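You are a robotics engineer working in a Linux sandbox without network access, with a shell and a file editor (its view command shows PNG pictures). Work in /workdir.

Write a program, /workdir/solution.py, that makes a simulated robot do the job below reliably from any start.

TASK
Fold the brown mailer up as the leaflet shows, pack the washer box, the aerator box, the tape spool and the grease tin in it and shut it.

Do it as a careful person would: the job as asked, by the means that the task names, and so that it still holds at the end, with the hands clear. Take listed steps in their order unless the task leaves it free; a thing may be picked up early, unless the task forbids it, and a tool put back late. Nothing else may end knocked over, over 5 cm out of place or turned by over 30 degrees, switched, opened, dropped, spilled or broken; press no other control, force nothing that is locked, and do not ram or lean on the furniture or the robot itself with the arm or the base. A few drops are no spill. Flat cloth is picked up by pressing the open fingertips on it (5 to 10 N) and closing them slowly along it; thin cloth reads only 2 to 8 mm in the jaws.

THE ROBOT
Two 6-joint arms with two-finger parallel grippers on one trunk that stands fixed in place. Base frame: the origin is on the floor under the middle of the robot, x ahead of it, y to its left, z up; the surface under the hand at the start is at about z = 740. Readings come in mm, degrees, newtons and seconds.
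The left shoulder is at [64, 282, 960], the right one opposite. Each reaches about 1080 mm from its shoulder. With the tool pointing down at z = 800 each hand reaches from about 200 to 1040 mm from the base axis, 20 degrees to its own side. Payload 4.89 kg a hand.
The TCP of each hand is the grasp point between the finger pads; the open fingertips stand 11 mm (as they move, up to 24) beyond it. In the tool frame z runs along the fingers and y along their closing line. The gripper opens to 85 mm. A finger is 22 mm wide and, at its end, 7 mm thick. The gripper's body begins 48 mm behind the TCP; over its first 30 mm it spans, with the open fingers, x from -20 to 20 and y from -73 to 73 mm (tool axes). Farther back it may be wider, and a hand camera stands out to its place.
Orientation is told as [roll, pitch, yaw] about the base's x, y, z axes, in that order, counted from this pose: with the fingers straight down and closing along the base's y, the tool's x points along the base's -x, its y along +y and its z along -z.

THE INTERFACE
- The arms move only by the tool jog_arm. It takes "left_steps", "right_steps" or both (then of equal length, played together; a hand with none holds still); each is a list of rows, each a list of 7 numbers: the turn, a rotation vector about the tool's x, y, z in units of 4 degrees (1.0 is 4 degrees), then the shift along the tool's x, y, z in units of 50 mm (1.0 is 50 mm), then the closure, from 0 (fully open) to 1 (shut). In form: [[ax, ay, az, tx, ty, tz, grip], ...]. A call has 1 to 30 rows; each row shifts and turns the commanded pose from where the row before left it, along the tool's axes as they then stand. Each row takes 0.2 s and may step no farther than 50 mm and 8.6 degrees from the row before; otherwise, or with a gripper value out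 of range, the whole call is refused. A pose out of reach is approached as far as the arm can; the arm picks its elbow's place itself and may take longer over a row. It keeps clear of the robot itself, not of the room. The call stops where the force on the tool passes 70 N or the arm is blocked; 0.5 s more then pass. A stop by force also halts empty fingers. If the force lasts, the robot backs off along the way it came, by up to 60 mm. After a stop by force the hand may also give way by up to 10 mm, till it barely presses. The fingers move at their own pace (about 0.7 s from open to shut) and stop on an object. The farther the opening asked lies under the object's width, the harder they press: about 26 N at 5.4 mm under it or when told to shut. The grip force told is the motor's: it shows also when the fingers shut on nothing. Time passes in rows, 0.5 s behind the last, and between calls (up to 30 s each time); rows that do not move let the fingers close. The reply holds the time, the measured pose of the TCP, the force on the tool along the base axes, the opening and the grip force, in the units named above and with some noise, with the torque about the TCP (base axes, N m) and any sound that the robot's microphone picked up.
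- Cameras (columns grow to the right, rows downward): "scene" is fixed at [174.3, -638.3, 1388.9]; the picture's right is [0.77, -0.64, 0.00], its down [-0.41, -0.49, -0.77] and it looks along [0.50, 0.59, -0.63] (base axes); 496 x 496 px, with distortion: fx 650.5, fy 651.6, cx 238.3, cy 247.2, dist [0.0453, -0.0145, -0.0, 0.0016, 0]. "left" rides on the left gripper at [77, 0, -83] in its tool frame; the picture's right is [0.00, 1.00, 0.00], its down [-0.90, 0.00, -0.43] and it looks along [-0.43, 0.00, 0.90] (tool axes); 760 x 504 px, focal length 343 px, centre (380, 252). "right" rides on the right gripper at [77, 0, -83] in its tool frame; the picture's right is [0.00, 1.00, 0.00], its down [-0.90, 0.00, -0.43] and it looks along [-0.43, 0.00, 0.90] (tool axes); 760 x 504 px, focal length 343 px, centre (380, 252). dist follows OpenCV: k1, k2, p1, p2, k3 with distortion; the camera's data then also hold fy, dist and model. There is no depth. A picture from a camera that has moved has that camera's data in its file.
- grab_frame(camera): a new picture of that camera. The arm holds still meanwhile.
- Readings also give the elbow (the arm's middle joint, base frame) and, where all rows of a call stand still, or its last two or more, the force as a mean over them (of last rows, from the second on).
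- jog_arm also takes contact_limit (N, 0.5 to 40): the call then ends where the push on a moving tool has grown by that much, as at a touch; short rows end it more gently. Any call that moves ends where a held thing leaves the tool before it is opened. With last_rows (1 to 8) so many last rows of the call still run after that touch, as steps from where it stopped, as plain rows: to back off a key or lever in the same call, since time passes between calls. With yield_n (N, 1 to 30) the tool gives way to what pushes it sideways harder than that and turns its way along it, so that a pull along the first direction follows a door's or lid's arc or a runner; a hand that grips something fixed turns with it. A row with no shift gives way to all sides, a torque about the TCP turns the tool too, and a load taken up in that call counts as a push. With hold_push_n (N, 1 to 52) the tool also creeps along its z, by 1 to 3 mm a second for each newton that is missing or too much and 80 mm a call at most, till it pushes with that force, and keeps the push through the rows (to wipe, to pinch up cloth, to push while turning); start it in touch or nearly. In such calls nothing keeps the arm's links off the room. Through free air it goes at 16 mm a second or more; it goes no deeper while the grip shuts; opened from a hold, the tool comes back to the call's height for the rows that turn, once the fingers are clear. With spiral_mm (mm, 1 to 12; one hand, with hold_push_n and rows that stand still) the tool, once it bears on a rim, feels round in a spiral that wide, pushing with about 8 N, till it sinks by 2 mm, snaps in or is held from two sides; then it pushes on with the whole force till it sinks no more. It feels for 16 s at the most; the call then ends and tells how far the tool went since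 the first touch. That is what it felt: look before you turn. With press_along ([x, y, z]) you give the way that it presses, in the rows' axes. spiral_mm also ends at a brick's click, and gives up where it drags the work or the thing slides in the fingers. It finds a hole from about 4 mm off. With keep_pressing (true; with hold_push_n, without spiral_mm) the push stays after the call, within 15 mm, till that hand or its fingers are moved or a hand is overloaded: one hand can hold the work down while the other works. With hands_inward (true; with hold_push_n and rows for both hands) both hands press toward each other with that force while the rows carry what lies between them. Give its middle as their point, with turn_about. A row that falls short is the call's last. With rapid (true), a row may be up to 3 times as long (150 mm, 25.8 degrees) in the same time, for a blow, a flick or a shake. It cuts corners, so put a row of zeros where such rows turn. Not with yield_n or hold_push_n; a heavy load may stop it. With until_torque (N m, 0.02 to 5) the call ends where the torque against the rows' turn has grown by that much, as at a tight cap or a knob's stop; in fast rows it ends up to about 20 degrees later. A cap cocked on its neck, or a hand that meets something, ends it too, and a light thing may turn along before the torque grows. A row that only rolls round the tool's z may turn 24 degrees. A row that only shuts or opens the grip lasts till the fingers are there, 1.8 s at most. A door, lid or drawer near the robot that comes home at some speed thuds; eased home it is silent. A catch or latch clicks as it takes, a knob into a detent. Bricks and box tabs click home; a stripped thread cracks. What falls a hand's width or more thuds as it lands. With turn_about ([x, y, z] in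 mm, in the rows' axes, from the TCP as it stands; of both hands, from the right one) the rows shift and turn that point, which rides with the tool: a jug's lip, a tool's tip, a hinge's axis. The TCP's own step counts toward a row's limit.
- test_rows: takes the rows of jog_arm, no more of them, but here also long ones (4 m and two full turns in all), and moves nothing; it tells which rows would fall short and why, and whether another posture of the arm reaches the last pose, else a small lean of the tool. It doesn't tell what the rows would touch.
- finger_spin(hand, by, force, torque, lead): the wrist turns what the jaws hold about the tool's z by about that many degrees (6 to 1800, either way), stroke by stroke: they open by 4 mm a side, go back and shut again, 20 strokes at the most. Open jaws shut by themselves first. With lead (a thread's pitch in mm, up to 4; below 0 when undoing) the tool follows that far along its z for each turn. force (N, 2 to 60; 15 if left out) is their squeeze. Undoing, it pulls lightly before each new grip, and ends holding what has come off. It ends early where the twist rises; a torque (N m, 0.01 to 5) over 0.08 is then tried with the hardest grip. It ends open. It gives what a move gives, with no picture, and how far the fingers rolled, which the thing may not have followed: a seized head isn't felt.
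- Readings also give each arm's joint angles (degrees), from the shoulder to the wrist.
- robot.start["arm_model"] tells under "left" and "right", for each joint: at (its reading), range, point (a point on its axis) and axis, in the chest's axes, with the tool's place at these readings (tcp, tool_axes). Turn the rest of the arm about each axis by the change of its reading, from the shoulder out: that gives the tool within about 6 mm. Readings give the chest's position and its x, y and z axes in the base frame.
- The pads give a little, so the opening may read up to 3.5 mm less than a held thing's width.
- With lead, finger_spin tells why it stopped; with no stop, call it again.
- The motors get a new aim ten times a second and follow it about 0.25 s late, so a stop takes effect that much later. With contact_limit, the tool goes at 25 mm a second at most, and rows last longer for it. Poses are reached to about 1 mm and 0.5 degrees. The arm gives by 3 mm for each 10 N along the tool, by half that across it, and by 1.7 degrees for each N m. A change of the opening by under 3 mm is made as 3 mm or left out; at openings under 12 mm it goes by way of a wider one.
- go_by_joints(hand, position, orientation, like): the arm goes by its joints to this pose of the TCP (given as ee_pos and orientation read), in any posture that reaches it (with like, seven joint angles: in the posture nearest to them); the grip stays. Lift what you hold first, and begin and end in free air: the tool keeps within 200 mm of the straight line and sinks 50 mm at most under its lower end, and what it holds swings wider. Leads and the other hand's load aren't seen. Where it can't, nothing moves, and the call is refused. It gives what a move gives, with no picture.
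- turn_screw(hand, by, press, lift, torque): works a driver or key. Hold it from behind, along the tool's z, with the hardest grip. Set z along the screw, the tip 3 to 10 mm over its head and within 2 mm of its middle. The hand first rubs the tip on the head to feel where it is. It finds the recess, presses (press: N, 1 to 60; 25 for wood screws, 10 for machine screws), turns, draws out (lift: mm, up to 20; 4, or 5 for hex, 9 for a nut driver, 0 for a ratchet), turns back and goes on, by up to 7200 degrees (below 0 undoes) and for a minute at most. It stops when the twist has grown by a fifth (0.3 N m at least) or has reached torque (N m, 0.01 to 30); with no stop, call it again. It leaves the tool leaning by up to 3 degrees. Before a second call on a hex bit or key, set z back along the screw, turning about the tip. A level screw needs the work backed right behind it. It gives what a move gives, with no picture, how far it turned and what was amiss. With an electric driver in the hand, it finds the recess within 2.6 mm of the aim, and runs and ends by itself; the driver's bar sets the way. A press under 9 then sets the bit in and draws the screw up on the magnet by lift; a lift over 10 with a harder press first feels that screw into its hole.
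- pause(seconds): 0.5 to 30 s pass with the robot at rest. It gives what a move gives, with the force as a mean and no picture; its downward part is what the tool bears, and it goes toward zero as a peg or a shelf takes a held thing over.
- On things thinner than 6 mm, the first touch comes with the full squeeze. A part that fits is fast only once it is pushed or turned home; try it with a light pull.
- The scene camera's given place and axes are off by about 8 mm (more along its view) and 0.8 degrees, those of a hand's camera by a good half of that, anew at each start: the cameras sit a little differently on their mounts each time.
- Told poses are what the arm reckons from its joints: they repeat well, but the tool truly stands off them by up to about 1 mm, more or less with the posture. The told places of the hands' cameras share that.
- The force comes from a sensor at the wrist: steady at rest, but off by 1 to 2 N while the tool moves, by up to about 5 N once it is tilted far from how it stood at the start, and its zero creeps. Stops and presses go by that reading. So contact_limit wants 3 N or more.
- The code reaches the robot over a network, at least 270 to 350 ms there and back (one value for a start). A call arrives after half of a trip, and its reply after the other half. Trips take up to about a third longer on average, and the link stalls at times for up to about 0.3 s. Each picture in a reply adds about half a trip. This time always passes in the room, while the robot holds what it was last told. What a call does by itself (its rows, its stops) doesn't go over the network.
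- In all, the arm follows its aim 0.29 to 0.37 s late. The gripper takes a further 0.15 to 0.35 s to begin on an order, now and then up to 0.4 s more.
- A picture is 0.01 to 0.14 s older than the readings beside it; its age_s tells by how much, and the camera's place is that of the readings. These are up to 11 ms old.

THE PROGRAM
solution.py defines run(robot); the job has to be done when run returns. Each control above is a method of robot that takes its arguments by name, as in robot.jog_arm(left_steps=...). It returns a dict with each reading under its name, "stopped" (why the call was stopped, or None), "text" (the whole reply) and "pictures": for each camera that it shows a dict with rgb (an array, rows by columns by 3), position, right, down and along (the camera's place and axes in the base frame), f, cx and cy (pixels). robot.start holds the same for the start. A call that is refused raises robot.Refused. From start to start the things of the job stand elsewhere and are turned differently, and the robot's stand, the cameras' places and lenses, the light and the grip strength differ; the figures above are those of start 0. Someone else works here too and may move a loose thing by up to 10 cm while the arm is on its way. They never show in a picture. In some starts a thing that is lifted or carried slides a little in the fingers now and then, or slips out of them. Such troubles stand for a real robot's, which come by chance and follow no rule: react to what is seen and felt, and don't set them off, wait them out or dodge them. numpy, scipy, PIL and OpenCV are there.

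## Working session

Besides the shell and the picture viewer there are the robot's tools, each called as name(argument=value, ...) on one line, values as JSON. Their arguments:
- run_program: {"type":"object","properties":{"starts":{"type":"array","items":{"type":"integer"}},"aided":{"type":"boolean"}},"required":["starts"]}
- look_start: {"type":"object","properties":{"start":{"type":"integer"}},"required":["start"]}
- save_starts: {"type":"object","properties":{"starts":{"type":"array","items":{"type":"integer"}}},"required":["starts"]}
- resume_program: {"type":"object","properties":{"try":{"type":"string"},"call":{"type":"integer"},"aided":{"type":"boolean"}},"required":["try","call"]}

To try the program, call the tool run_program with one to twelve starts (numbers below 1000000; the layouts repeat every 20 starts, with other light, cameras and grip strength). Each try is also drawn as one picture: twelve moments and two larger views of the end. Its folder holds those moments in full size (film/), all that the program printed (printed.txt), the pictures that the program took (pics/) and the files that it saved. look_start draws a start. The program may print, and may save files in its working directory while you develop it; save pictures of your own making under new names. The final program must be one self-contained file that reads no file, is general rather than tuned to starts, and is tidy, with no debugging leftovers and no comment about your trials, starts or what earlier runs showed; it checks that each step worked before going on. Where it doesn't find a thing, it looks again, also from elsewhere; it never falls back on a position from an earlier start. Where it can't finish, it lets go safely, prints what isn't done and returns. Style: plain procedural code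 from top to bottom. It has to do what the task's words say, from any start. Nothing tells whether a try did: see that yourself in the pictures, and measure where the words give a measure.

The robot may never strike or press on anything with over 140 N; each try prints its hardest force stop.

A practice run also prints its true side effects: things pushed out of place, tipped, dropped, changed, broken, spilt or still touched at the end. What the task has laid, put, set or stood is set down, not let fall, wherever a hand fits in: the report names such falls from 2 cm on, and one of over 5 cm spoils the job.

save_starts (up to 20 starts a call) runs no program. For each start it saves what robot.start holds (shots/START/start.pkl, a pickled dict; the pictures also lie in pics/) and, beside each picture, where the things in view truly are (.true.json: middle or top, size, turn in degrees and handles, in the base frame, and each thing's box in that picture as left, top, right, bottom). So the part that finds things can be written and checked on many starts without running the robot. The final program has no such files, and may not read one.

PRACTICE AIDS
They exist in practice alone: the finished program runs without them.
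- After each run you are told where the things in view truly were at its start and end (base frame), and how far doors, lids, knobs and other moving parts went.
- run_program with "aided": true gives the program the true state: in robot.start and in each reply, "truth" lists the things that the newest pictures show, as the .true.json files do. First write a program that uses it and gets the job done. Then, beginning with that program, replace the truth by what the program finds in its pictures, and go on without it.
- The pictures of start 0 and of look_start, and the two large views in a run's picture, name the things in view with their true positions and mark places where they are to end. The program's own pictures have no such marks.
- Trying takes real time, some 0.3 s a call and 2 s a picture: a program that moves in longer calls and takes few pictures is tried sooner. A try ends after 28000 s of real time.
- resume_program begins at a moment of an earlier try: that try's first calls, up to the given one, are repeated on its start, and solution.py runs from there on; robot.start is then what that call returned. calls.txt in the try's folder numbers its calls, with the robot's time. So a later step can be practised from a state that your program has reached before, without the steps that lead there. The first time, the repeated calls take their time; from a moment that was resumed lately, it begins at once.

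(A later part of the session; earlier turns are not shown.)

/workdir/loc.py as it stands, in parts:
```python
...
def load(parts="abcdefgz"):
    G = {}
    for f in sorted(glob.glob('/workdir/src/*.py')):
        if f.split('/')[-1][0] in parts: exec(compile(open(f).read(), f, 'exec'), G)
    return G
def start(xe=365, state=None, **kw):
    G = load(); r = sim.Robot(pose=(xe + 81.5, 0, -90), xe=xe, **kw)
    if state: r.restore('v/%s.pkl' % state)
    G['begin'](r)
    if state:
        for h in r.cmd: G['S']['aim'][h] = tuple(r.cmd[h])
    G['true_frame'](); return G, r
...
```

```bash
cd /workdir && cat src/b_slide.py src/c_fold.py
```

```text
# ------------------------------------------------------- placing the blank

def slide_blank(start, goal, corners):
    """Set a fingertip in two of the corners between ears and side walls and lead the blank to goal.

    Poses are (x, y, yaw); a corner is given by the signs of its u and v.
    """
    set_frame(0, 0, 0)
    start, goal = np.array(start, float), np.array(goal, float)
    middle = turn(UP, (start[2] + goal[2]) / 2)
    camera = min((OUT, -OUT, FRONT, -FRONT), key=lambda c: (middle @ c)[0])
    reach = np.array([140, 59, 0]) + ([11, 7, 0] if camera[0] else [7, 11, 0])
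    corners = sorted((np.array([*c, 0]) for c in corners), key=lambda c: (middle @ (c * reach))[1])

    def at(corner, pose, slack, height):
        axes = turn(UP, pose[2])
        return ([pose[0], pose[1], height] + axes @ ((reach + slack) * corner), axes @ tool(camera=camera), 0)

    count = int(np.ceil((np.hypot(*(goal - start)[:2]) + 2.9 * abs(goal[2] - start[2])) / 14)) + 4
    ease = np.cumsum([min(k + 1, count - k, 5) for k in range(count)])
    right, left = ([at(c, start, 7, 70), at(c, start, 7, 8)] for c in corners)
    move(work=right, hold=left)
    right, left = ([(*at(c, start, 7, -1), 5), (*at(c, start, 0.3, -1), 4)]
                   + [at(c, start + (goal - start) * part, 0.3, -1) for part in ease / ease[-1]] for c in corners)
    move(work=right, hold=left); mark('slid')
    right, left = ([at(c, goal, 4, 0), at(c, goal, 6, 70)] for c in corners)
    move(work=right, hold=left)

# ----------------------------------------------------------------- folding

HALF_DEPTH = 56.5
HALF_WIDTH = 88.3
OVERHANG = 38.0
SLACK = 79.0
PRESS = -4.5
CLEAR = ((210, -20, 180), tool(10), 0)


def about_u(hinge_v, angle, radius, u):
    """Point at that angle from +v (toward up) around a crease that runs along u."""
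    return np.array([u, hinge_v + radius * cosd(angle), 1.5 + radius * sind(angle)])


def pressing(u, v, axes):
    """Waypoints that set the shut fingers on the flat card with about 20 N."""
    corner = 8 * abs(axes[2, 0]) + 7 * abs(axes[2, 1])
    return [((u, v, 16 + corner), axes, 0), ((u, v, corner - 5.5), axes, 0, 8)]


def lower_pad(point, axes, width, depth=0.0):
    """Waypoint that puts the inner face of the lower pad on a point, depth from its tip."""
    across = axes[:, 1] * np.sign(axes[2, 1])
    return (point + axes[:, 2] * depth + across * width / 2, axes, width)


def raise_back_wall():
    upright, stand = tool(20, 180), tool(45, 180)

    def low(toward):
        return tool(60, toward, UP)

    move(work=[((130, 280, 120), low(22), 0), ((130, 280, 12), low(22), 0)],
         hold=[((-60, -117, 90), upright, 0), ((-60, -117, 12), upright, 0), ((-60, -117, -5), upright, 0, 4)]); mark('tilted')
    move(work=[((45, 255, 12), low(22), 0, 25), ((45, 255, 20), low(22), 0)]); mark('under')
    move(hold=[((-60, -117, 15), upright, 0, 6), ((-120, -8, 45), stand, 0), *pressing(-120, -8, stand)]); mark('held')

    def behind(angle, radius):
        point = about_u(HALF_DEPTH, angle, radius, 45) + np.interp(angle, [10, 90], [12, 9.5]) * np.array([0, sind(angle), -cosd(angle)])
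        return (point, low(np.interp(angle, [12, 50, 90, 120], [22, 35, 35, 55])), 0)

    move(work=[behind(a, np.interp(a, [95, 140], [200, 52])) for a in (*np.linspace(12, 130, 20), *np.linspace(134, BW_TOP, 7))], rest=2); mark('over')
    wait(HOLD); mark('waited')
    move(work=[*(behind(a, 52)[:1] + (low(55), 0) for a in (145, 130, 115, 100, 85)), ((110, 130, 90), low(55), 0), ((220, 110, 150), low(30), 0)]); mark('free')


def raise_front_wall():
    stand, axes, width = tool(25, 180), tool(36, -90, OUT), 64

    def at(angle):
        swing = turn(-OUT, angle)
        if angle < 52:
            return lower_pad([45, -HALF_DEPTH, 1.5] + swing @ [0, -63, -1.5], axes, width, 18)
        return lower_pad([45, -HALF_DEPTH, 1.5] + swing @ [0, -45, -1.5], axes, width)

    start = shifted(at(0), [0, -19, -6])
    move(work=[((200, 60, 180), tool(10), 0), shifted(start, [40, 40, 130]), shifted(start, [0, 10, 70]), shifted(start, 25 * UP), start],
         hold=[shifted(aimed('left'), 25 * UP), ((-60, -20, 24), stand, 0), *pressing(-50, 18, stand)]); mark('ready')
    move(work=[shifted(at(0), -6 * UP)], step=10); mark('under')
    move(work=[at(a) for a in np.linspace(0, 137, 21)], rest=2); mark('over')
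    wait(HOLD); mark('waited')
    move(work=[at(a) for a in (120, 100, 80, 60)] + [shifted(at(60), [0, 0, 70]), CLEAR],
         hold=[aimed('left')] * 4 + [((-50, 0, 30), stand, 0), ((-60, -20, 100), stand, 0)]); mark('free')


def wall_hold(angle, rise=0.0, width=0, tilt=0.0):
    """The holding hand's waypoint with the front wall between its pads, the wall standing at that angle.

    rise lifts the hand, below 0 it presses; tilt tips the box back about its rear crease.
    """
    lean, tip_back = turn(OUT, 90 - angle), turn(OUT, -tilt)
    tip = np.array([-36, -2 * HALF_DEPTH, 1.5]) + lean @ [0, 0, 36.5 + rise]
    return (tip_back @ tip + [0, HALF_DEPTH, 0], tip_back @ lean @ tool(18, 180, -OUT), width)


def take_front_wall(side, angle):
    move(side, hold=[wall_hold(angle, 110, 36), wall_hold(angle, 0, 36), wall_hold(angle, 0, 20)]); mark('astride')
    grip(-side, 0); mark('pinched')


def leave_front_wall(side, angle):
    grip(-side, 30)
    move(side, hold=[wall_hold(angle, 110, 30), (CLEAR[0] * np.array([-1, 1, 1]), tool(10, 180), 0)]); mark('left')


def change_hands(side, angle):
    """The hand of this side stops holding the front wall and the other one takes over."""
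    move(-side, hold=[wall_hold(angle)])
    take_front_wall(side, angle)
    leave_front_wall(-side, angle)
    move(side, hold=[wall_hold(angle, PRESS)])


def carry_box(side, x):
    by = x - S['origin'][0]
    move(side, hold=[wall_hold(SLACK, tilt=3), (*shifted(wall_hold(SLACK, tilt=3), [0, by, 0]), 22), shifted(wall_hold(SLACK, PRESS), [0, by, 0])])
    S['origin'][0] = x; mark('carried')


def fold_ear(side, end):
    """end is -1 for the front ear, 1 for the back ear."""

    def at(angle):
        axes = tool(32, -10) if end < 0 else tool(48, np.interp(angle, [20, 150], [10, -28]))
        along = np.array([cosd(angle), -end * sind(angle), 0])
        behind = np.array([sind(angle), end * cosd(angle), 0])
        corner = 11 * abs(behind @ axes[:, 0]) + 7 * abs(behind @ axes[:, 1])
        return ([85, HALF_DEPTH * end, 20] + 40 * along + (1.5 + corner) * behind, axes, 0)

    start = shifted(at(0), [0, 25 * end, 0])
    if end < 0:
        move(side, work=[shifted(start, [30, 0, 90]), start])
    else:
        move(side, work=[shifted(start, [70, -60, 60]), shifted(start, [70, 0, 10]), start])
    mark('ready')
    move(side, work=[at(a) for a in np.linspace(0, 152 if end < 0 else 156, 14)], rest=2); mark('over')
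    wait(HOLD / 2)
    move(side, work=[at(a) for a in (135, 110, 85, 65)] + [shifted(at(65), [40, -10 * end, 70])]); mark('free')


def behind_side_wall(angle):
    point = [HALF_WIDTH, np.interp(angle, [25, 65], [-41, -12]), 1.5] + turn([0, -1, 0], angle) @ [np.interp(angle, [5, 12, 45, 76], [124, 116, 116, 82]), 0, -1.5]
    return (point, tool(np.interp(angle, [20, 60], [55, 60])), 0)


def raise_side_wall(side, top):
    start = behind_side_wall(4.5)
    move(side, work=[shifted(start, [45, 0, 70]), shifted(start, [45, 0, 2])], hold=[wall_hold(SLACK + a / 4, tilt=a) for a in np.linspace(0, 24, 6)]); mark('lifted')
    move(side, work=[start], step=15); mark('under')
    move(side, hold=[*(wall_hold(SLACK + a / 4, tilt=a) for a in np.linspace(20, 0, 6)), wall_hold(SLACK, PRESS)]); mark('down')
    move(side, work=[behind_side_wall(a) for a in np.linspace(12, top, 11)]); mark('up')


def let_side_wall_go(side):
    wait(HOLD / 2)
    move(side, work=[*(behind_side_wall(a) for a in (70, 55, 40, 30)), shifted(behind_side_wall(30), [60, 0, 40]), shifted(CLEAR, 30 * OUT)]); mark('free')


def roll_side_wall(side):
    width = 50

    def astride(height, lean, opening, gap=1.0):
        axes = tool(lean)
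        return (np.array([89.8 + gap, -12, height]) + opening / 2 * np.array([-cosd(lean), 0, sind(lean)]), axes, opening)

    move(side, work=[shifted(CLEAR, 40 * OUT), shifted(behind_side_wall(30), [60, 0, 40]), *(behind_side_wall(a) for a in np.linspace(30, 76, 7))]); mark('up')
    grip(side, width); mark('open')
    move(side, work=[astride(48, 60, width, 7)], hold=[wall_hold(90, PRESS)], step=10); mark('60')
    move(side, work=[astride(46, 40, width, 6), astride(44, 20, width, 3)]); mark('20')
    move(side, work=[astride(40, 0, width)]); mark('0')
    move(side, work=[astride(28, 0, width)], step=6); mark('down')
    move(side, work=[astride(28, 0, w, 2) for w in np.linspace(46, 30, 4)], rest=1); mark('closing')
    move(side, work=[astride(7, 0, 30, 2)], step=5); mark('deep')
    move(side, work=[astride(7, 0, 22, 3), astride(7, 0, 18, 4.1)], rest=3); mark('18')
    thick = grip(side, 0); mark('shut %.1f' % thick)
    grip(side, 26); mark('open')
    move(side, work=[shifted(aimed(HAND[side], side), 75 * UP)]); mark('free')
    press_side_wall(side)


def press_side_wall(side):
    move(side, work=[((82, -5, 82), tool(), 0)], rest=3)
    move(side, work=[((82, -5, 57), tool(), 0)], step=4, rest=2); mark('pressed %.1f' % tip_of(HAND[side], side)[2])
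    move(side, work=[((82, -5, 100), tool(), 0)]); mark('free')


def nudge_back_wall(side):
    axes = tool(50, 40, UP)
    move(side, work=[((220, 130, 150), axes, 0), ((40, 120, 130), axes, 0), ((40, 80, 130), axes, 0), ((40, 46, 130), axes, 0, 8)], rest=3); mark('nudged')
    move(side, work=[((40, 90, 130), axes, 0, 12), ((220, 130, 150), axes, 0)]); mark('free')


def fold_sides():
    take_front_wall(1, SLACK); carry_box(1, 500)
    for end in (1, -1):
        fold_ear(1, end)
    change_hands(-1, SLACK)
    for end in (1, -1):
        fold_ear(-1, end)
    raise_side_wall(-1, 86); let_side_wall_go(-1)
    change_hands(1, SLACK)
    raise_side_wall(1, 86); let_side_wall_go(1)
    nudge_back_wall(1)
    roll_side_wall(1)
    change_hands(-1, 90)
    roll_side_wall(-1)
```

```bash
cd /workdir && cat src/d_pack.py src/e_shut.py src/z_dev.py r5.py tools.py mont.py
```

```text
# ----------------------------------------------------------------- packing

# For each item: hue in degrees, size, and its place (u, v) on the floor of the box.
ITEMS = {'washer box': dict(hue=222, size=(58, 40, 18), place=(-35, 28)),
         'aerator box': dict(hue=140, size=(50, 34, 18), place=(36, 31)),
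         'tape spool': dict(hue=0, size=(50, 50, 17), place=(36, -17)),
         'grease tin': dict(hue=48, size=(42, 42, 17), place=(-37, -21))}
GRASP_HEIGHT = 7.0


def pick_up(side, name, pose, pitch):
    """Take an item across its length with the wrist pitched toward the camera; pose is (u, v, yaw)."""
    length = ITEMS[name]['size'][0]
    axes = turn(UP, wrap(side * pose[2], 180)) @ tool(pitch, -90)
    tip = np.array([side * pose[0], pose[1], GRASP_HEIGHT])
    move(side, work=[(tip + 70 * UP, axes, 80), (tip + 22 * UP, axes, 80), (tip, axes, length + 16, 10)]); mark('round')
    move(side, work=[(tip, axes, length + 4)], rest=1)
    width = grip(side, length - 8); mark('gripped %.1f' % width)
    return abs(width - length + 1.5) < 4


def lay_in_box(side, name):
    length, (u, v) = ITEMS[name]['size'][0], ITEMS[name]['place']
    pitch = 20 if v > 0 else 0
    axes = turn([0, 1, 0], -15 * np.sign(side * u)) @ tool(pitch, -90)
    tip = np.array([side * u, v, 3 + 5 + GRASP_HEIGHT + length / 2 * sind(15)])
    here = aimed(HAND[side], side)
    over = (tip * [0.6, 1, 0] + [0, -25 * sind(pitch), 100], axes, here[2])
    gate = ((230, -15, 100), axes, here[2])
    move(side, work=[shifted(here, 35 * UP), shifted(gate, [40, 0, -40]), gate, over], step=35); mark('over')
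    move(side, work=[(tip + 25 * UP, axes, here[2]), (tip, axes, here[2], 10)]); mark('down')
    grip(side, length + 5); mark('let go')
    move(side, work=[(tip + 18 * UP, axes, length + 5, 10), (over[0], axes, length + 5), (gate[0], axes, length + 5)]); mark('out')

# ---------------------------------------------------------------- shutting

LID_HINGE = np.array([0.0, HALF_DEPTH, 64.5])
LID_LENGTH = 109.5


def on_lid(u, lid, tuck, along, out=0.0):
    """Point so far beyond the tuck crease (below 0: on the lid) and so far outside the card's middle."""
    crease = LID_HINGE + turn(OUT, lid) @ [u, 0, LID_LENGTH]
    return crease + turn(OUT, lid + tuck * (along > 0)) @ [0, out, along]


def crease_tuck(side):
    def at(angle, width, back=0):
        return (on_lid(46 + back, 2, angle, 41), turn(OUT, 2 + angle) @ tool(90, 0, UP), width)

    move(side, work=[(at(0, 40, 120)[0], tool(45, 20), 40), at(0, 40, 100), at(0, 40), at(0, 16)]); mark('astride')
    width = grip(side, 0); mark('pinched %.1f' % width)
    move(side, work=[at(a, 0) for a in np.linspace(0, 114, 15)], rest=3); mark('over')
    move(side, work=[at(a, 0) for a in np.linspace(110, 70, 6)]); mark('back')
    grip(side, 24)
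    move(side, work=[at(70, 24, 90)]); mark('free')


def fold_wing(side, askew):
    def at(angle):
        axes = tool(66, np.interp(angle, [0, 150], [22 - askew, -32]), UP)
        along, behind = np.array([cosd(angle), -sind(angle), 0]), np.array([sind(angle), cosd(angle), 0])
        corner = 9 * abs(behind @ axes[:, 0]) + 7 * abs(behind @ axes[:, 1])
        return ([77, HALF_DEPTH + np.interp(angle, [0, 60, 170], [-9, -9, 7]), 121] + 43 * along + (1.5 + corner) * behind, axes, 0)

    start = shifted(at(0), [0, 30, 0])
    move(side, work=[shifted(start, [60, 0, 30]), start]); mark('ready')
    move(side, work=[at(a) for a in np.linspace(0, 164, 18)], rest=2); mark('over')
    wait(HOLD / 2)
    move(side, work=[at(a) for a in (145, 120, 95, 75)] + [shifted(at(75), [70, 0, 20]), (CLEAR[0], tool(30), 0)]); mark('free')


def rim_hold(rise):
    """The holding hand's waypoint with its level fingers on top of the side wall."""
    return (np.array([-83.5, -5, 66 + 11 + rise]), tool(90, 180, UP), 0)


def astride_lid(lid, tuck, back=36, front=34):
    """Waypoint with one fingertip on the lid and the other on the tuck flap."""
    a, b = on_lid(0, lid, tuck, -back, 1.5), on_lid(0, lid, tuck, front, 1.5)
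    across = unit(a - b)
    return ((a + b) / 2, np.column_stack([OUT, -across, np.cross(OUT, -across)]), np.linalg.norm(a - b))


def finger_on_lid(lid, lean, width, back=36, out=1.5):
    """Waypoint with the rear fingertip on the lid, the wrist leaning forward by lean."""
    axes = turn(OUT, lean) @ tool(camera=OUT)
    return (on_lid(0, lid, 0, -back, out) + axes[:, 1] * width / 2, axes, width)


def shut_lid(side):
    move(side, work=[shifted(finger_on_lid(0, -28, 84, 22, 9), [0, 35, 70]), finger_on_lid(0, -28, 84, 22, 9)]); mark('ready')
    move(side, work=[finger_on_lid(a, -28, 84, 22 + a / 2.2) for a in np.linspace(0, 30, 7)]); mark('30')
    move(side, work=[astride_lid(a, t) for a, t in zip(np.linspace(31, 42, 10), np.linspace(62, 119, 10))], rest=1); mark('42')
    move(side, work=[astride_lid(a, 119) for a in np.linspace(45, 58, 5)], rest=1); mark('58')
    move(side, work=[astride_lid(a, 119) for a in np.linspace(60, 69, 4)], rest=1); mark('66')
    move(side, work=[finger_on_lid(70, lean, width) for lean, width in zip(np.linspace(30, 5, 6), np.linspace(44, 66, 6))], rest=1); mark('67')
    move(side, hold=[shifted(rim_hold(4), 0 * OUT), shifted(rim_hold(15), -50 * OUT)])
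    move(side, work=[finger_on_lid(a, 0, 66) for a in np.linspace(73, 95, 7)], rest=1); mark('home')
    wait(HOLD)
    move(side, work=[(*shifted(finger_on_lid(90, 0, 66), 15 * UP), 4), shifted(finger_on_lid(90, 0, 66), 100 * UP)]); mark('free')


def front_hold(rise, width, ahead=0):
    return (np.array([-14, -HALF_DEPTH - ahead, 38 + rise]), tool(8, 180, -OUT), width)


def steady_box(side):
    move(side, hold=[shifted(front_hold(70, 30, 30), -90 * OUT), front_hold(60, 30, 20), front_hold(36, 30), front_hold(0, 30), front_hold(0, 16)])
    width = grip(-side, 0)
    move(side, hold=[front_hold(PRESS, 0)]); mark('steady %.1f' % width)


def unsteady_box(side):
    move(side, hold=[front_hold(0, 0)])
    grip(-side, 20)
    move(side, hold=[front_hold(36, 20), front_hold(60, 20, 25), shifted(front_hold(110, 20, 25), -190 * OUT)]); mark('left')


def swivel_box(side, by):
    """Turn the box about its middle with the holding hand, so that its far side swings away from the robot."""
    tip, axes, width = front_hold(0.5, 0)
    move(side, hold=[(turn(UP, a) @ tip, turn(UP, a) @ axes, width) for a in np.linspace(0, by, 8)])
    S['axes'] = S['axes'] @ turn(UP, side * by)
    move(side, hold=[front_hold(PRESS, 0)]); mark('swivelled')


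def shut_box():
    steady_box(1)
    fold_wing(1, 0)
    unsteady_box(1)
    steady_box(-1)
    swivel_box(-1, 24)
    crease_tuck(-1)
    fold_wing(-1, 18)
    move(1, hold=[shifted(rim_hold(45), -70 * OUT), rim_hold(12), (*rim_hold(-3), 4)]); mark('rim')
    unsteady_box(-1)
    shut_lid(1)

HOLD = 8; BW_TOP = 158; EAR_TOP = 152
TR = {}; LAST = {}
def note():
    for t in S['reply'].get('truth', []): TR[t['name']] = t
    return [t['name'] for t in S['reply'].get('truth', [])]
def ang(n): note(); return TR['brown mailer ' + n]['now']
def look():
    for c in ('left', 'right'):
        S['reply'].update(truth=S['robot'].grab_frame(camera=c)['truth']); note()
def true_frame():
    note(); m = TR['brown mailer']; set_frame(m['centre'][0], m['centre'][1], m['yaw'])
def mark(tag, **kw):
    if tag in QUIET: return
    seen = note(); r = S['reply']; m = TR['brown mailer']
    s = '%5.1f %-8s' % (r['time'], tag)
    for h in ('left', 'right'):
        F = S['axes'].T @ np.array(r[h + '_ft_force']); e = np.linalg.norm(measured(h)[0] - S['aim'][h][0])
        if np.linalg.norm(F) > 2 or e > 3: s += ' %sF[%.0f %.0f %.0f]e%.0f' % (h[0], *F, e)
    s += ' ' + ' '.join(''.join(w[0] for w in n.split()[2:]).upper() + '=%d' % round(TR[n]['now']) for n in sorted(seen) if 'now' in TR[n] and abs(TR[n]['now'] - LAST.get(n, 0)) >= 1.5 and LAST.update({n: TR[n]['now']}) is None)
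    p = S['axes'].T @ (np.array(m['centre']) - S['origin'])
    s += ' | %.0f %.0f y%.1f t%.0f' % (p[0], p[1], wrap(m['yaw'] - np.degrees(np.arctan2(S['axes'][1, 0], S['axes'][0, 0]))), m['tilt'])
    if r.get('stopped'): s += ' STOP ' + r['stopped'][:150]
    for l in r['text'].split('\n'):
        if l and l.split(':')[0] not in KNOWN and 'joints allow' not in l: s += ' NOTE ' + l[:150]
    if type(S['robot']).__module__ == 'sim':
        s += '  // ' + S['robot'].contacts() + ' // ' + S['robot'].arms.report()
        S['robot'].shot(tag, **{**VIEW, **kw})
    print(s)
KNOWN = ['time', 'chest position', 'chest axes'] + [h + '_' + k for h in HAND.values() for k in ('ee_pos', 'orientation', 'ft_force', 'ft_torque', 'opening', 'finger_force', 'joint angles', 'elbow', 'mean force', 'still pressing with')]
QUIET = []; VIEW = {}; ARMS = False

STATES = {}
_move, _grip = move, grip
def remember(): STATES[round(S['reply']['time'], 1)] = ({h: (a[0].tolist(), a[1].tolist(), a[2]) for h, a in S['aim'].items()}, S['origin'].tolist(), S['axes'].tolist())
def move(*a, **k): r = _move(*a, **k); remember(); return r
def grip(*a, **k): r = _grip(*a, **k); remember(); return r
def recall(state):
    S['aim'] = {h: (np.array(a[0]), np.array(a[1]), a[2]) for h, a in state[0].items()}; S['origin'] = np.array(state[1]); S['axes'] = np.array(state[2])
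def snap(c, tag=''):
    r = S['robot'].grab_frame(camera=c); S['reply'].update(truth=r['truth']); mark('snap ' + tag)
def run(robot):
    import pickle
    begin(robot); note()
    try: main()
    finally: pickle.dump(STATES, open('states.pkl', 'wb'))
def overhead(x, y, height, yaw=0):
    axes = turn(UP, yaw) @ tool(25.5, 90)
    return (np.array([-y, x, height]) - axes @ [77, 0, -83 - finger_length(85)], axes, 85)
def mirror(w): return w
def main():
    import json
    out = []
    def both(x, y, d, h, yaw):
        move(work=[overhead(x, y - d, h, yaw)], hold=[overhead(x, y + d, h, yaw)])
        for c in ('left', 'right'):
            r = S['robot'].grab_frame(camera=c); S['reply'].update(truth=r['truth']); note()
            out.append(dict(cam=c, pos=S['reply'][c + '_ee_pos'], ori=S['reply'][c + '_orientation']))
    move(work=[shifted(aimed('right'), 60 * UP)], hold=[shifted(aimed('left'), 60 * UP)])
    both(520, 30, 230, 470, 0)
    m = TR['brown mailer']; c = np.array(m['centre']) + turn(UP, m['yaw']) @ [0, 50, 0]
    both(c[0] - 60, c[1], 170, 420, 65)
    both(c[0] + 20, c[1], 170, 420, -65)
    both(c[0] - 120, c[1], 170, 330, 0)
    move(work=[((330, 282, 120), tool(), 0), ((330, 282, -14), tool(), 0)])
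    move(work=[((330, 600, -14), tool(), 0)], contact_limit=4); e = tip_of('right')[1] + 11
    move(work=[shifted(aimed('right'), [0, -20, 0])])
    json.dump(dict(views=out, edge=e, truth=TR), open('data.json', 'w')); print('edge %.1f' % e, TR.get('mailer leaflet'))
import numpy as np, cv2, json
from PIL import Image
def load(f):
    d=json.load(open(f.replace('.png','.json')))
    p={k:(np.array(v) if isinstance(v,list) else v) for k,v in d.items()}
    p['rgb']=np.array(Image.open(f).convert('RGB')); return p
def project(p,X):
    d=X-p['position']; z=d@p['along']; x=(d@p['right'])/z; y=(d@p['down'])/z
    if 'dist' in p:
        k1,k2,p1,p2,k3=p['dist']; r2=x*x+y*y; k=1+k1*r2+k2*r2**2+k3*r2**3
        x,y=x*k+2*p1*x*y+p2*(r2+2*x*x), y*k+p1*(r2+2*y*y)+2*p2*x*y
    return np.stack([p['cx']+p['f']*x,p['cy']+p.get('fy',p['f'])*y],-1),z
def ortho(p,c,yaw,z,ur,vr,s):
    u=np.arange(ur[0],ur[1],1/s); v=np.arange(vr[1],vr[0],-1/s)
    U,V=np.meshgrid(u,v); a=np.radians(yaw)
    X=np.stack([c[0]+U*np.cos(a)-V*np.sin(a),c[1]+U*np.sin(a)+V*np.cos(a),U*0+z],-1)
    px,d=project(p,X); px[d<1]=-100
    return cv2.remap(p['rgb'],px[...,0].astype('f4')-.5,px[...,1].astype('f4')-.5,cv2.INTER_CUBIC)
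def grid(im,ur,vr,s,step=20):
    im=im.copy(); ov=im.copy()
    for u in range(int(np.ceil(ur[0]/step))*step,ur[1],step):
        x=int((u-ur[0])*s); cv2.line(ov,(x,0),(x,im.shape[0]),(0,255,255),1); cv2.putText(im,str(u),(x+2,12),0,.4,(255,255,0))
    for v in range(int(np.ceil(vr[0]/step))*step,vr[1],step):
        y=int((vr[1]-v)*s); cv2.line(ov,(0,y),(im.shape[1],y),(0,255,255),1); cv2.putText(im,str(v),(2,y-2),0,.4,(255,255,0))
    return cv2.addWeighted(im,.8,ov,.2,0)
import sys,numpy as np
from PIL import Image, ImageDraw
def mont(files,cols,out,flip=False,scale=1.0,label=True):
    ims=[]
    for f in files:
        im=Image.open(f).convert('RGB')
        if flip: im=im.rotate(180)
        if scale!=1: im=im.resize((int(im.width*scale),int(im.height*scale)),Image.LANCZOS)
        if label: ImageDraw.Draw(im).text((3,3),f.split('/')[-1],fill=(255,255,0))
        ims.append(im)
    w=max(i.width for i in ims);h=max(i.height for i in ims)
    rows=(len(ims)+cols-1)//cols
    M=Image.new('RGB',(w*cols,h*rows))
    for k,im in enumerate(ims): M.paste(im,((k%cols)*w,(k//cols)*h))
    M.save(out)
if __name__=='__main__':
    mont(sys.argv[4:],int(sys.argv[1]),'v/a.png',flip=sys.argv[2]=='f',scale=float(sys.argv[3]))
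```

```bash
cd /workdir && ls runs/027_start26/pics && python3 mont.py 3 n 0.8 runs/027_start26/pics/*_left.png runs/027_start26/pics/*_right.png runs/027_start26/pics/000_scene.png && cat runs/027_start26/calls.txt | head -30; cat runs/027_start26/pics/003_left.json 2>/dev/null
```

```text
000_left.json
000_left.png
000_right.json
000_right.png
000_scene.json
000_scene.png
003_left.json
003_left.png
004_right.json
004_right.png
007_left.json
007_left.png
008_right.json
008_right.png
011_left.json
011_left.png
012_right.json
012_right.png
014_left.json
014_left.png
015_right.json
015_right.png
1 1.3 s jog_arm
2 3.1 s jog_arm
3 3.5 s grab_frame
4 4.0 s grab_frame
5 6.8 s jog_arm
6 7.1 s grab_frame
7 7.7 s grab_frame
8 12.1 s jog_arm
9 12.4 s grab_frame
10 12.9 s grab_frame
11 15.7 s jog_arm
12 16.1 s grab_frame
13 16.6 s grab_frame
14 19.4 s jog_arm
15 31.8 s jog_arm
16 33.0 s jog_arm
{"position": [519.5, 259.5, 1210.5], "right": [0.0014, 1.0, 0.0017], "down": [1.0, -0.0014, 0.001], "along": [0.001, 0.0017, -1.0], "f": 342.6, "cx": 380.0, "cy": 252.0, "age_s": 0.046}
```

View /workdir/v/a.png

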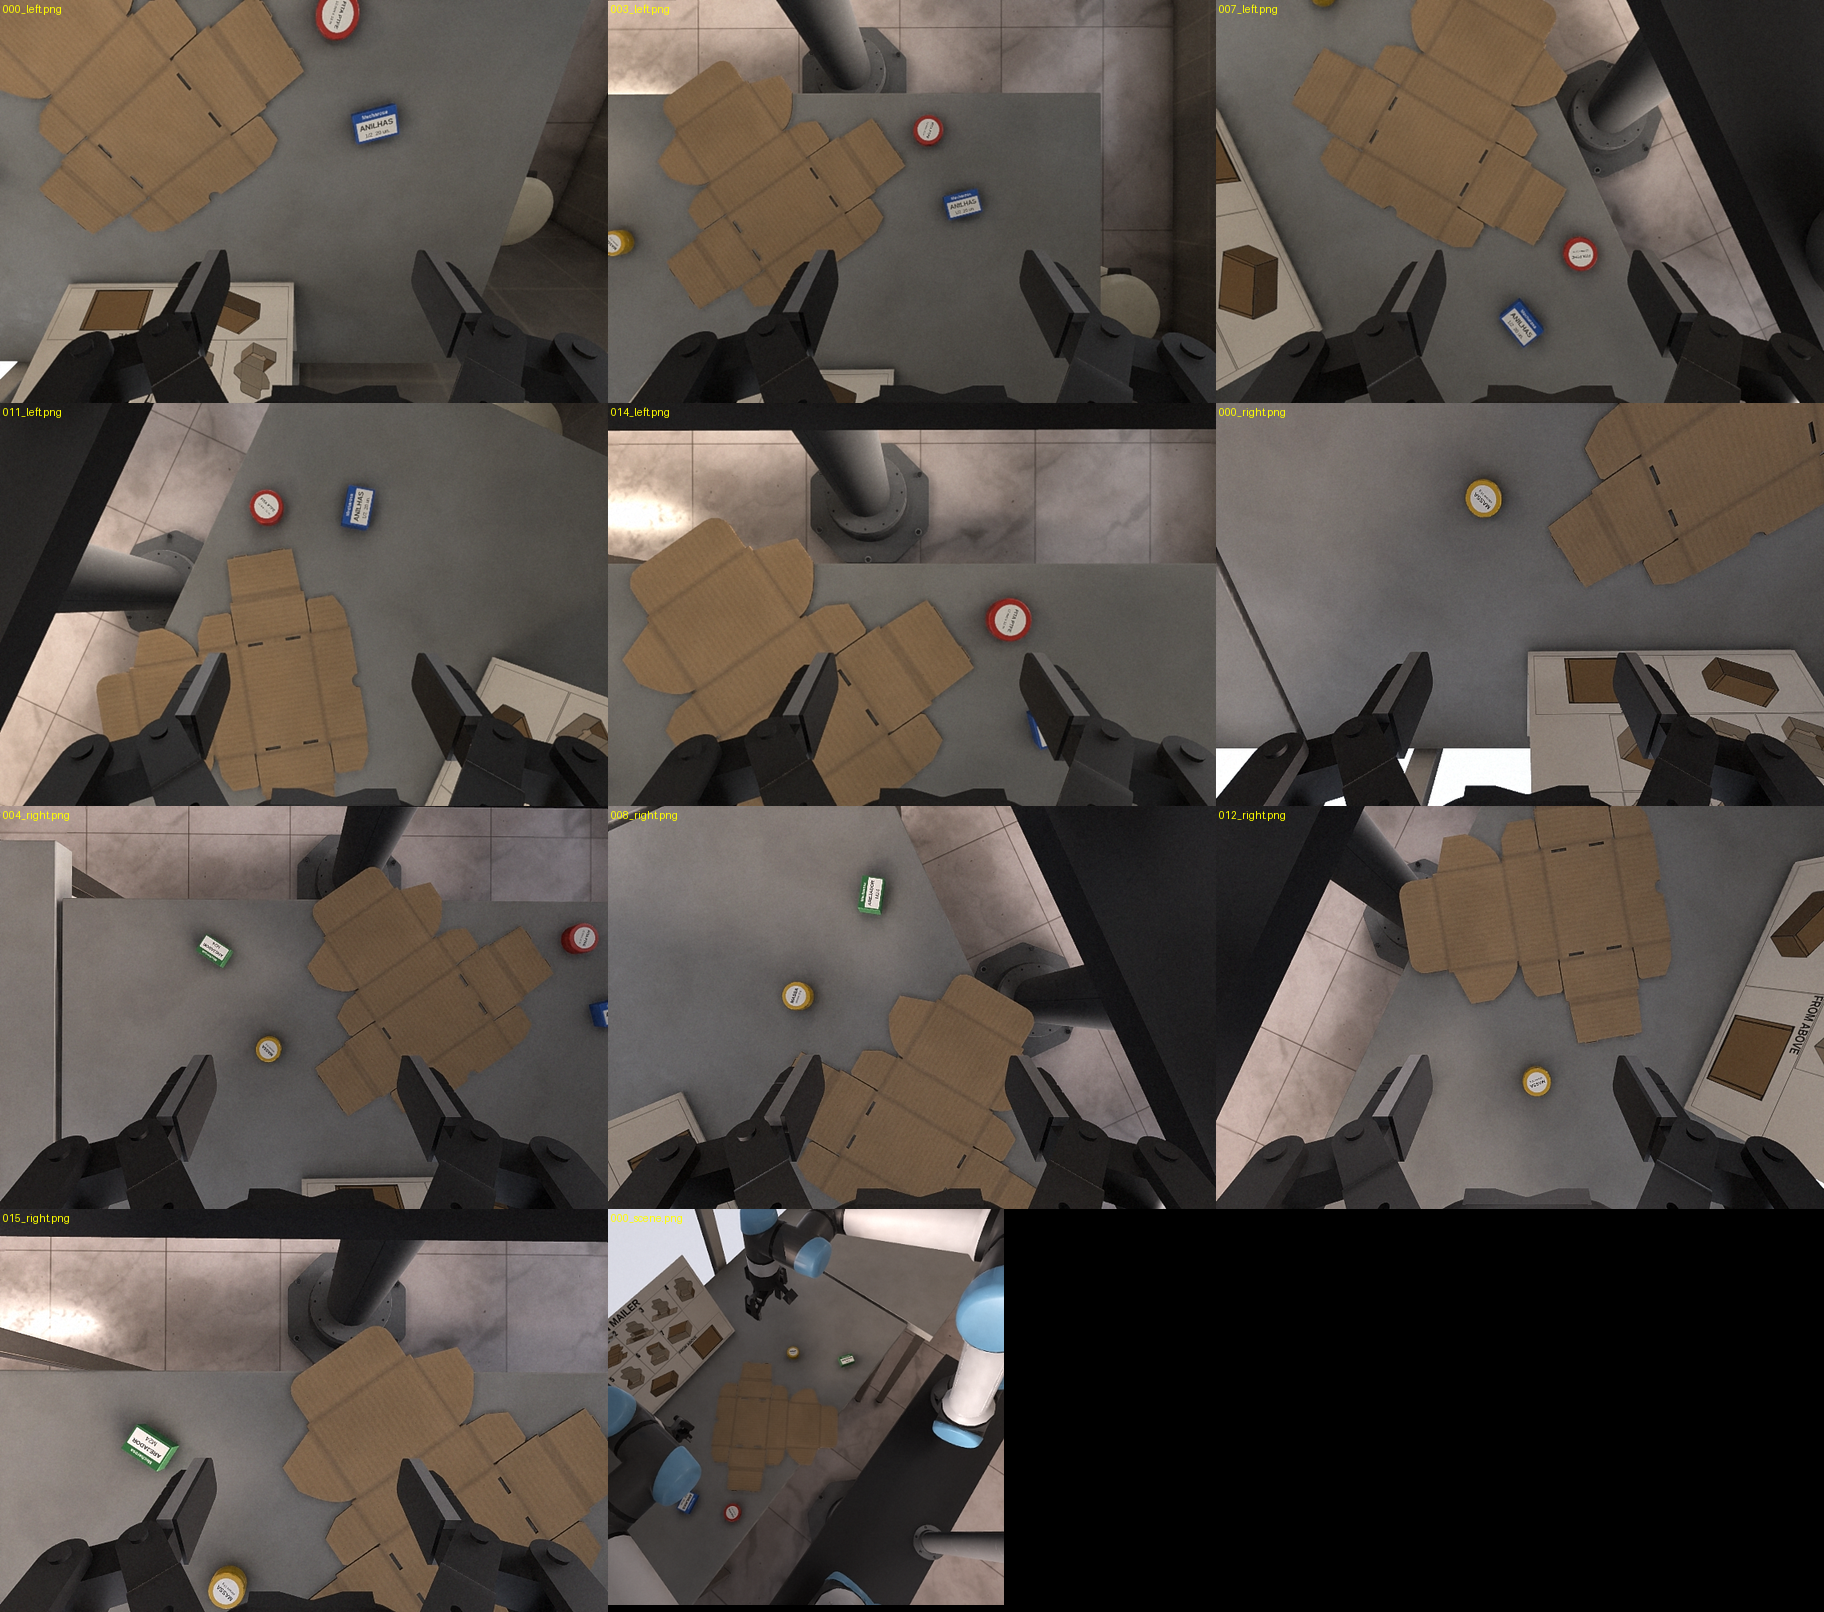

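```bash
cd /workdir && python3 mont.py 4 n 0.6 $(for s in 20 22 27 29 30 37; do ls runs/027_start$s/pics/003_left.png runs/027_start$s/pics/004_right.png; done)
```

```text
(no output)
```

View /workdir/v/a.png

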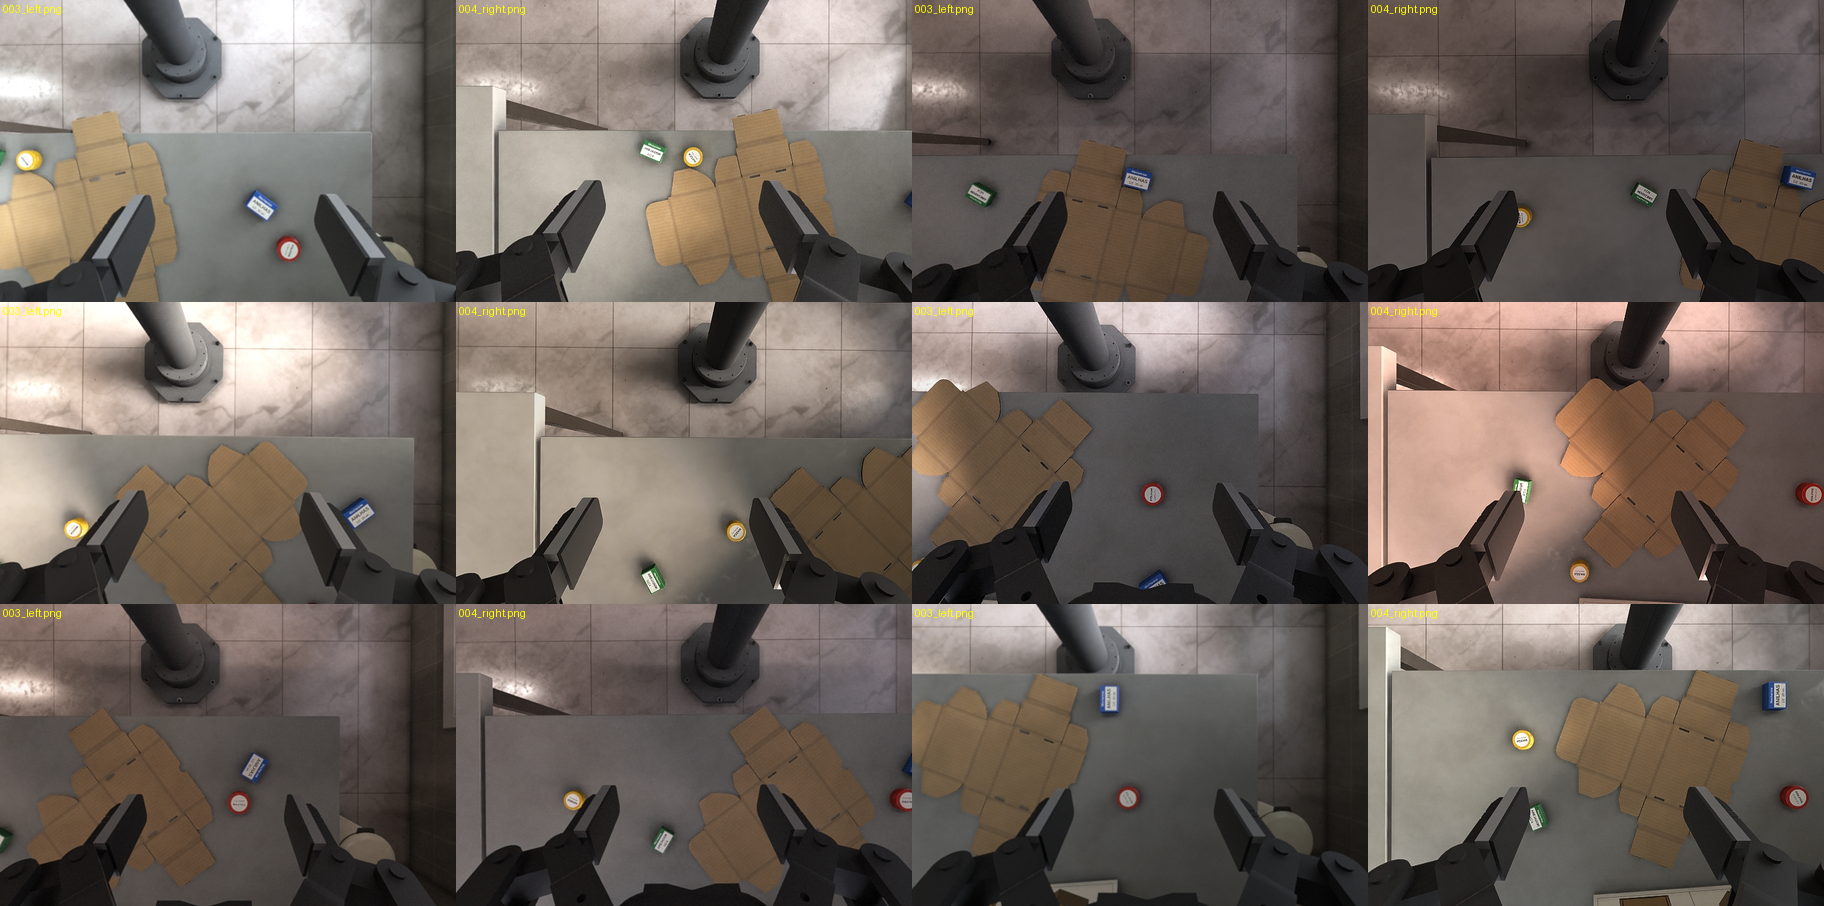

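```bash
cd /workdir && python3 -c "
import json,glob,numpy as np,pickle
d=json.load(open('runs/027_start26/data.json'))
for k,v in d['truth'].items():
    if 'mailer ' not in k or 'leaflet' in k: print(k,v)
print(d['views'][:2])
for s in range(20):
    T={}
    for f in glob.glob('shots/%d/pics/*.true.json'%s):
        j=json.load(open(f))
        for t in (j if isinstance(j,list) else j.get('things',j.get('truth'))): T[t['name']]=t
    l=T.get('mailer leaflet',{}); m=T['brown mailer']
    st=pickle.load(open('shots/%d/start.pkl'%s,'rb'))
    print(s,'blank',np.round(m['centre'][:2]),round(m['yaw']),'leaf',np.round(l.get('centre',[0])),l.get('yaw'),[ (n[0],*np.round(T[n]['centre'][:2]).astype(int).tolist()) for n in ('washer box','tape spool','aerator box','grease tin') if n in T], np.round(st['left_ee_pos']).astype(int),np.round(st['right_ee_pos']).astype(int))
"; ls runs/027_start26; cat runs/027_start22/printed.txt
```

```text
brown mailer {'name': 'brown mailer', 'centre': [542.0, 30.0, 741.0], 'size': [176.0, 113.0, 3.0], 'yaw': 125.0, 'tilt': 0, 'foot_top_z': [740.0, 743.0]}
washer box {'name': 'washer box', 'centre': [525.0, 336.0, 749.0], 'size': [58.0, 40.0, 18.0], 'yaw': 104.0, 'tilt': 0, 'foot_top_z': [740.0, 758.0]}
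aerator box {'name': 'aerator box', 'centre': [424.0, -352.0, 749.0], 'size': [50.0, 34.0, 18.0], 'yaw': -123.0, 'tilt': 0, 'foot_top_z': [740.0, 758.0]}
tape spool {'name': 'tape spool', 'centre': [399.0, 278.0, 748.0], 'size': [50.0, 50.0, 17.0], 'yaw': -19.0, 'tilt': 0, 'foot_top_z': [740.0, 757.0]}
grease tin {'name': 'grease tin', 'centre': [591.0, -259.0, 748.0], 'size': [42.0, 42.0, 17.0], 'yaw': -134.0, 'tilt': 0, 'foot_top_z': [740.0, 757.0]}
[{'cam': 'left', 'pos': [553.7, 260.2, 1101.6], 'ori': [0.1, 25.3, 0.0]}, {'cam': 'right', 'pos': [553.7, -200.3, 1102.7], 'ori': [0.1, 25.1, 0.0]}]
0 blank [657.   6.] -167 leaf [0] None [('w', 642, 329), ('t', 737, 389), ('a', 528, -268), ('g', 540, -180)] [ 657  303 1036] [ 538 -159 1012]
1 blank [659. -92.] -46 leaf [0] None [('w', 672, 330), ('t', 826, 315), ('a', 563, -309), ('g', 735, -338)] [ 544  137 1005] [ 617 -241 1068]
2 blank [721. 132.] -14 leaf [0] None [('w', 584, 259), ('t', 929, 355), ('a', 617, -88), ('g', 664, -362)] [ 641  363 1051] [ 576 -152 1000]
3 blank [641.  78.] -102 leaf [0] None [('w', 686, 454), ('t', 823, 238), ('a', 596, -211), ('g', 699, -226)] [ 642  284 1023] [ 657 -269 1080]
4 blank [561. 174.] -91 leaf [0] None [('w', 641, 497), ('t', 511, 486), ('a', 718, -67), ('g', 473, -174)] [ 525  365 1039] [ 558  -57 1023]
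5 blank [505.  31.] -59 leaf [0] None [('w', 501, 369), ('t', 677, 360), ('a', 718, -110), ('g', 663, -360)] [ 675  360 1004] [ 655 -176 1004]
6 blank [542.  30.] 125 leaf [0] None [('w', 525, 336), ('t', 399, 278), ('a', 424, -352), ('g', 591, -259)] [ 555  287 1037] [ 563 -235 1000]
7 blank [738. 195.] 45 leaf [0] None [('w', 648, 547), ('t', 878, 454), ('a', 798, -259), ('g', 690, -76)] [ 592  525 1020] [ 551 -100  983]
8 blank [531. -25.] -45 leaf [0] None [('w', 596, 263), ('t', 518, 362), ('a', 522, -269), ('g', 458, -202)] [566 319 999] [ 642 -275 1077]
9 blank [591. -40.] 137 leaf [0] None [('w', 819, 291), ('t', 612, 286), ('a', 606, -364), ('g', 786, -233)] [659 267 976] [ 675 -377  974]
10 blank [620.  70.] -144 leaf [0] None [('w', 549, 328), ('t', 629, 294), ('a', 718, -254), ('g', 626, -455)] [ 661  334 1035] [ 532 -175 1078]
11 blank [555. -45.] -95 leaf [0] None [('w', 467, 215), ('t', 725, 304), ('a', 567, -407), ('g', 737, -257)] [ 537  163 1048] [ 628 -375 1079]
12 blank [504.  53.] -102 leaf [0] None [('w', 623, 362), ('t', 444, 403), ('a', 555, -181), ('g', 673, -170)] [548 308 989] [ 550 -110 1033]
13 blank [619. -80.] -70 leaf [0] None [('w', 900, 286), ('t', 577, 262), ('a', 514, -317), ('g', 487, -392)] [ 671  169 1008] [ 630 -345 1050]
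14 blank [521.  36.] -84 leaf [0] None [('w', 528, 307), ('t', 753, 242), ('a', 674, -140), ('g', 483, -329)] [ 668  385 1068] [ 530 -184 1060]
15 blank [716. -15.] -144 leaf [0] None [('w', 745, 321), ('t', 486, 167), ('a', 531, -377), ('g', 547, -254)] [ 576  245 1012] [ 618 -244 1043]
16 blank [566. 129.] 58 leaf [0] None [('w', 446, 424), ('t', 767, 264), ('a', 649, -339), ('g', 675, -64)] [ 523  346 1061] [ 590 -152 1068]
17 blank [554.  -9.] 160 leaf [0] None [('w', 394, 188), ('t', 616, 231), ('a', 660, -338), ('g', 489, -368)] [ 584  144 1013] [ 579 -353  975]
18 blank [599.  -7.] -19 leaf [0] None [('w', 461, 253), ('t', 577, 407), ('a', 683, -255), ('g', 516, -382)] [612 307 975] [ 652 -353  995]
19 blank [674.  83.] 96 leaf [0] None [('w', 577, 338), ('t', 607, 450), ('a', 570, -112), ('g', 678, -216)] [ 660  395 1011] [ 615 -151 1020]
calls.txt
data.json
film
film.png
pics
printed.txt
solution.py
states.pkl
edge 556.9 None
```

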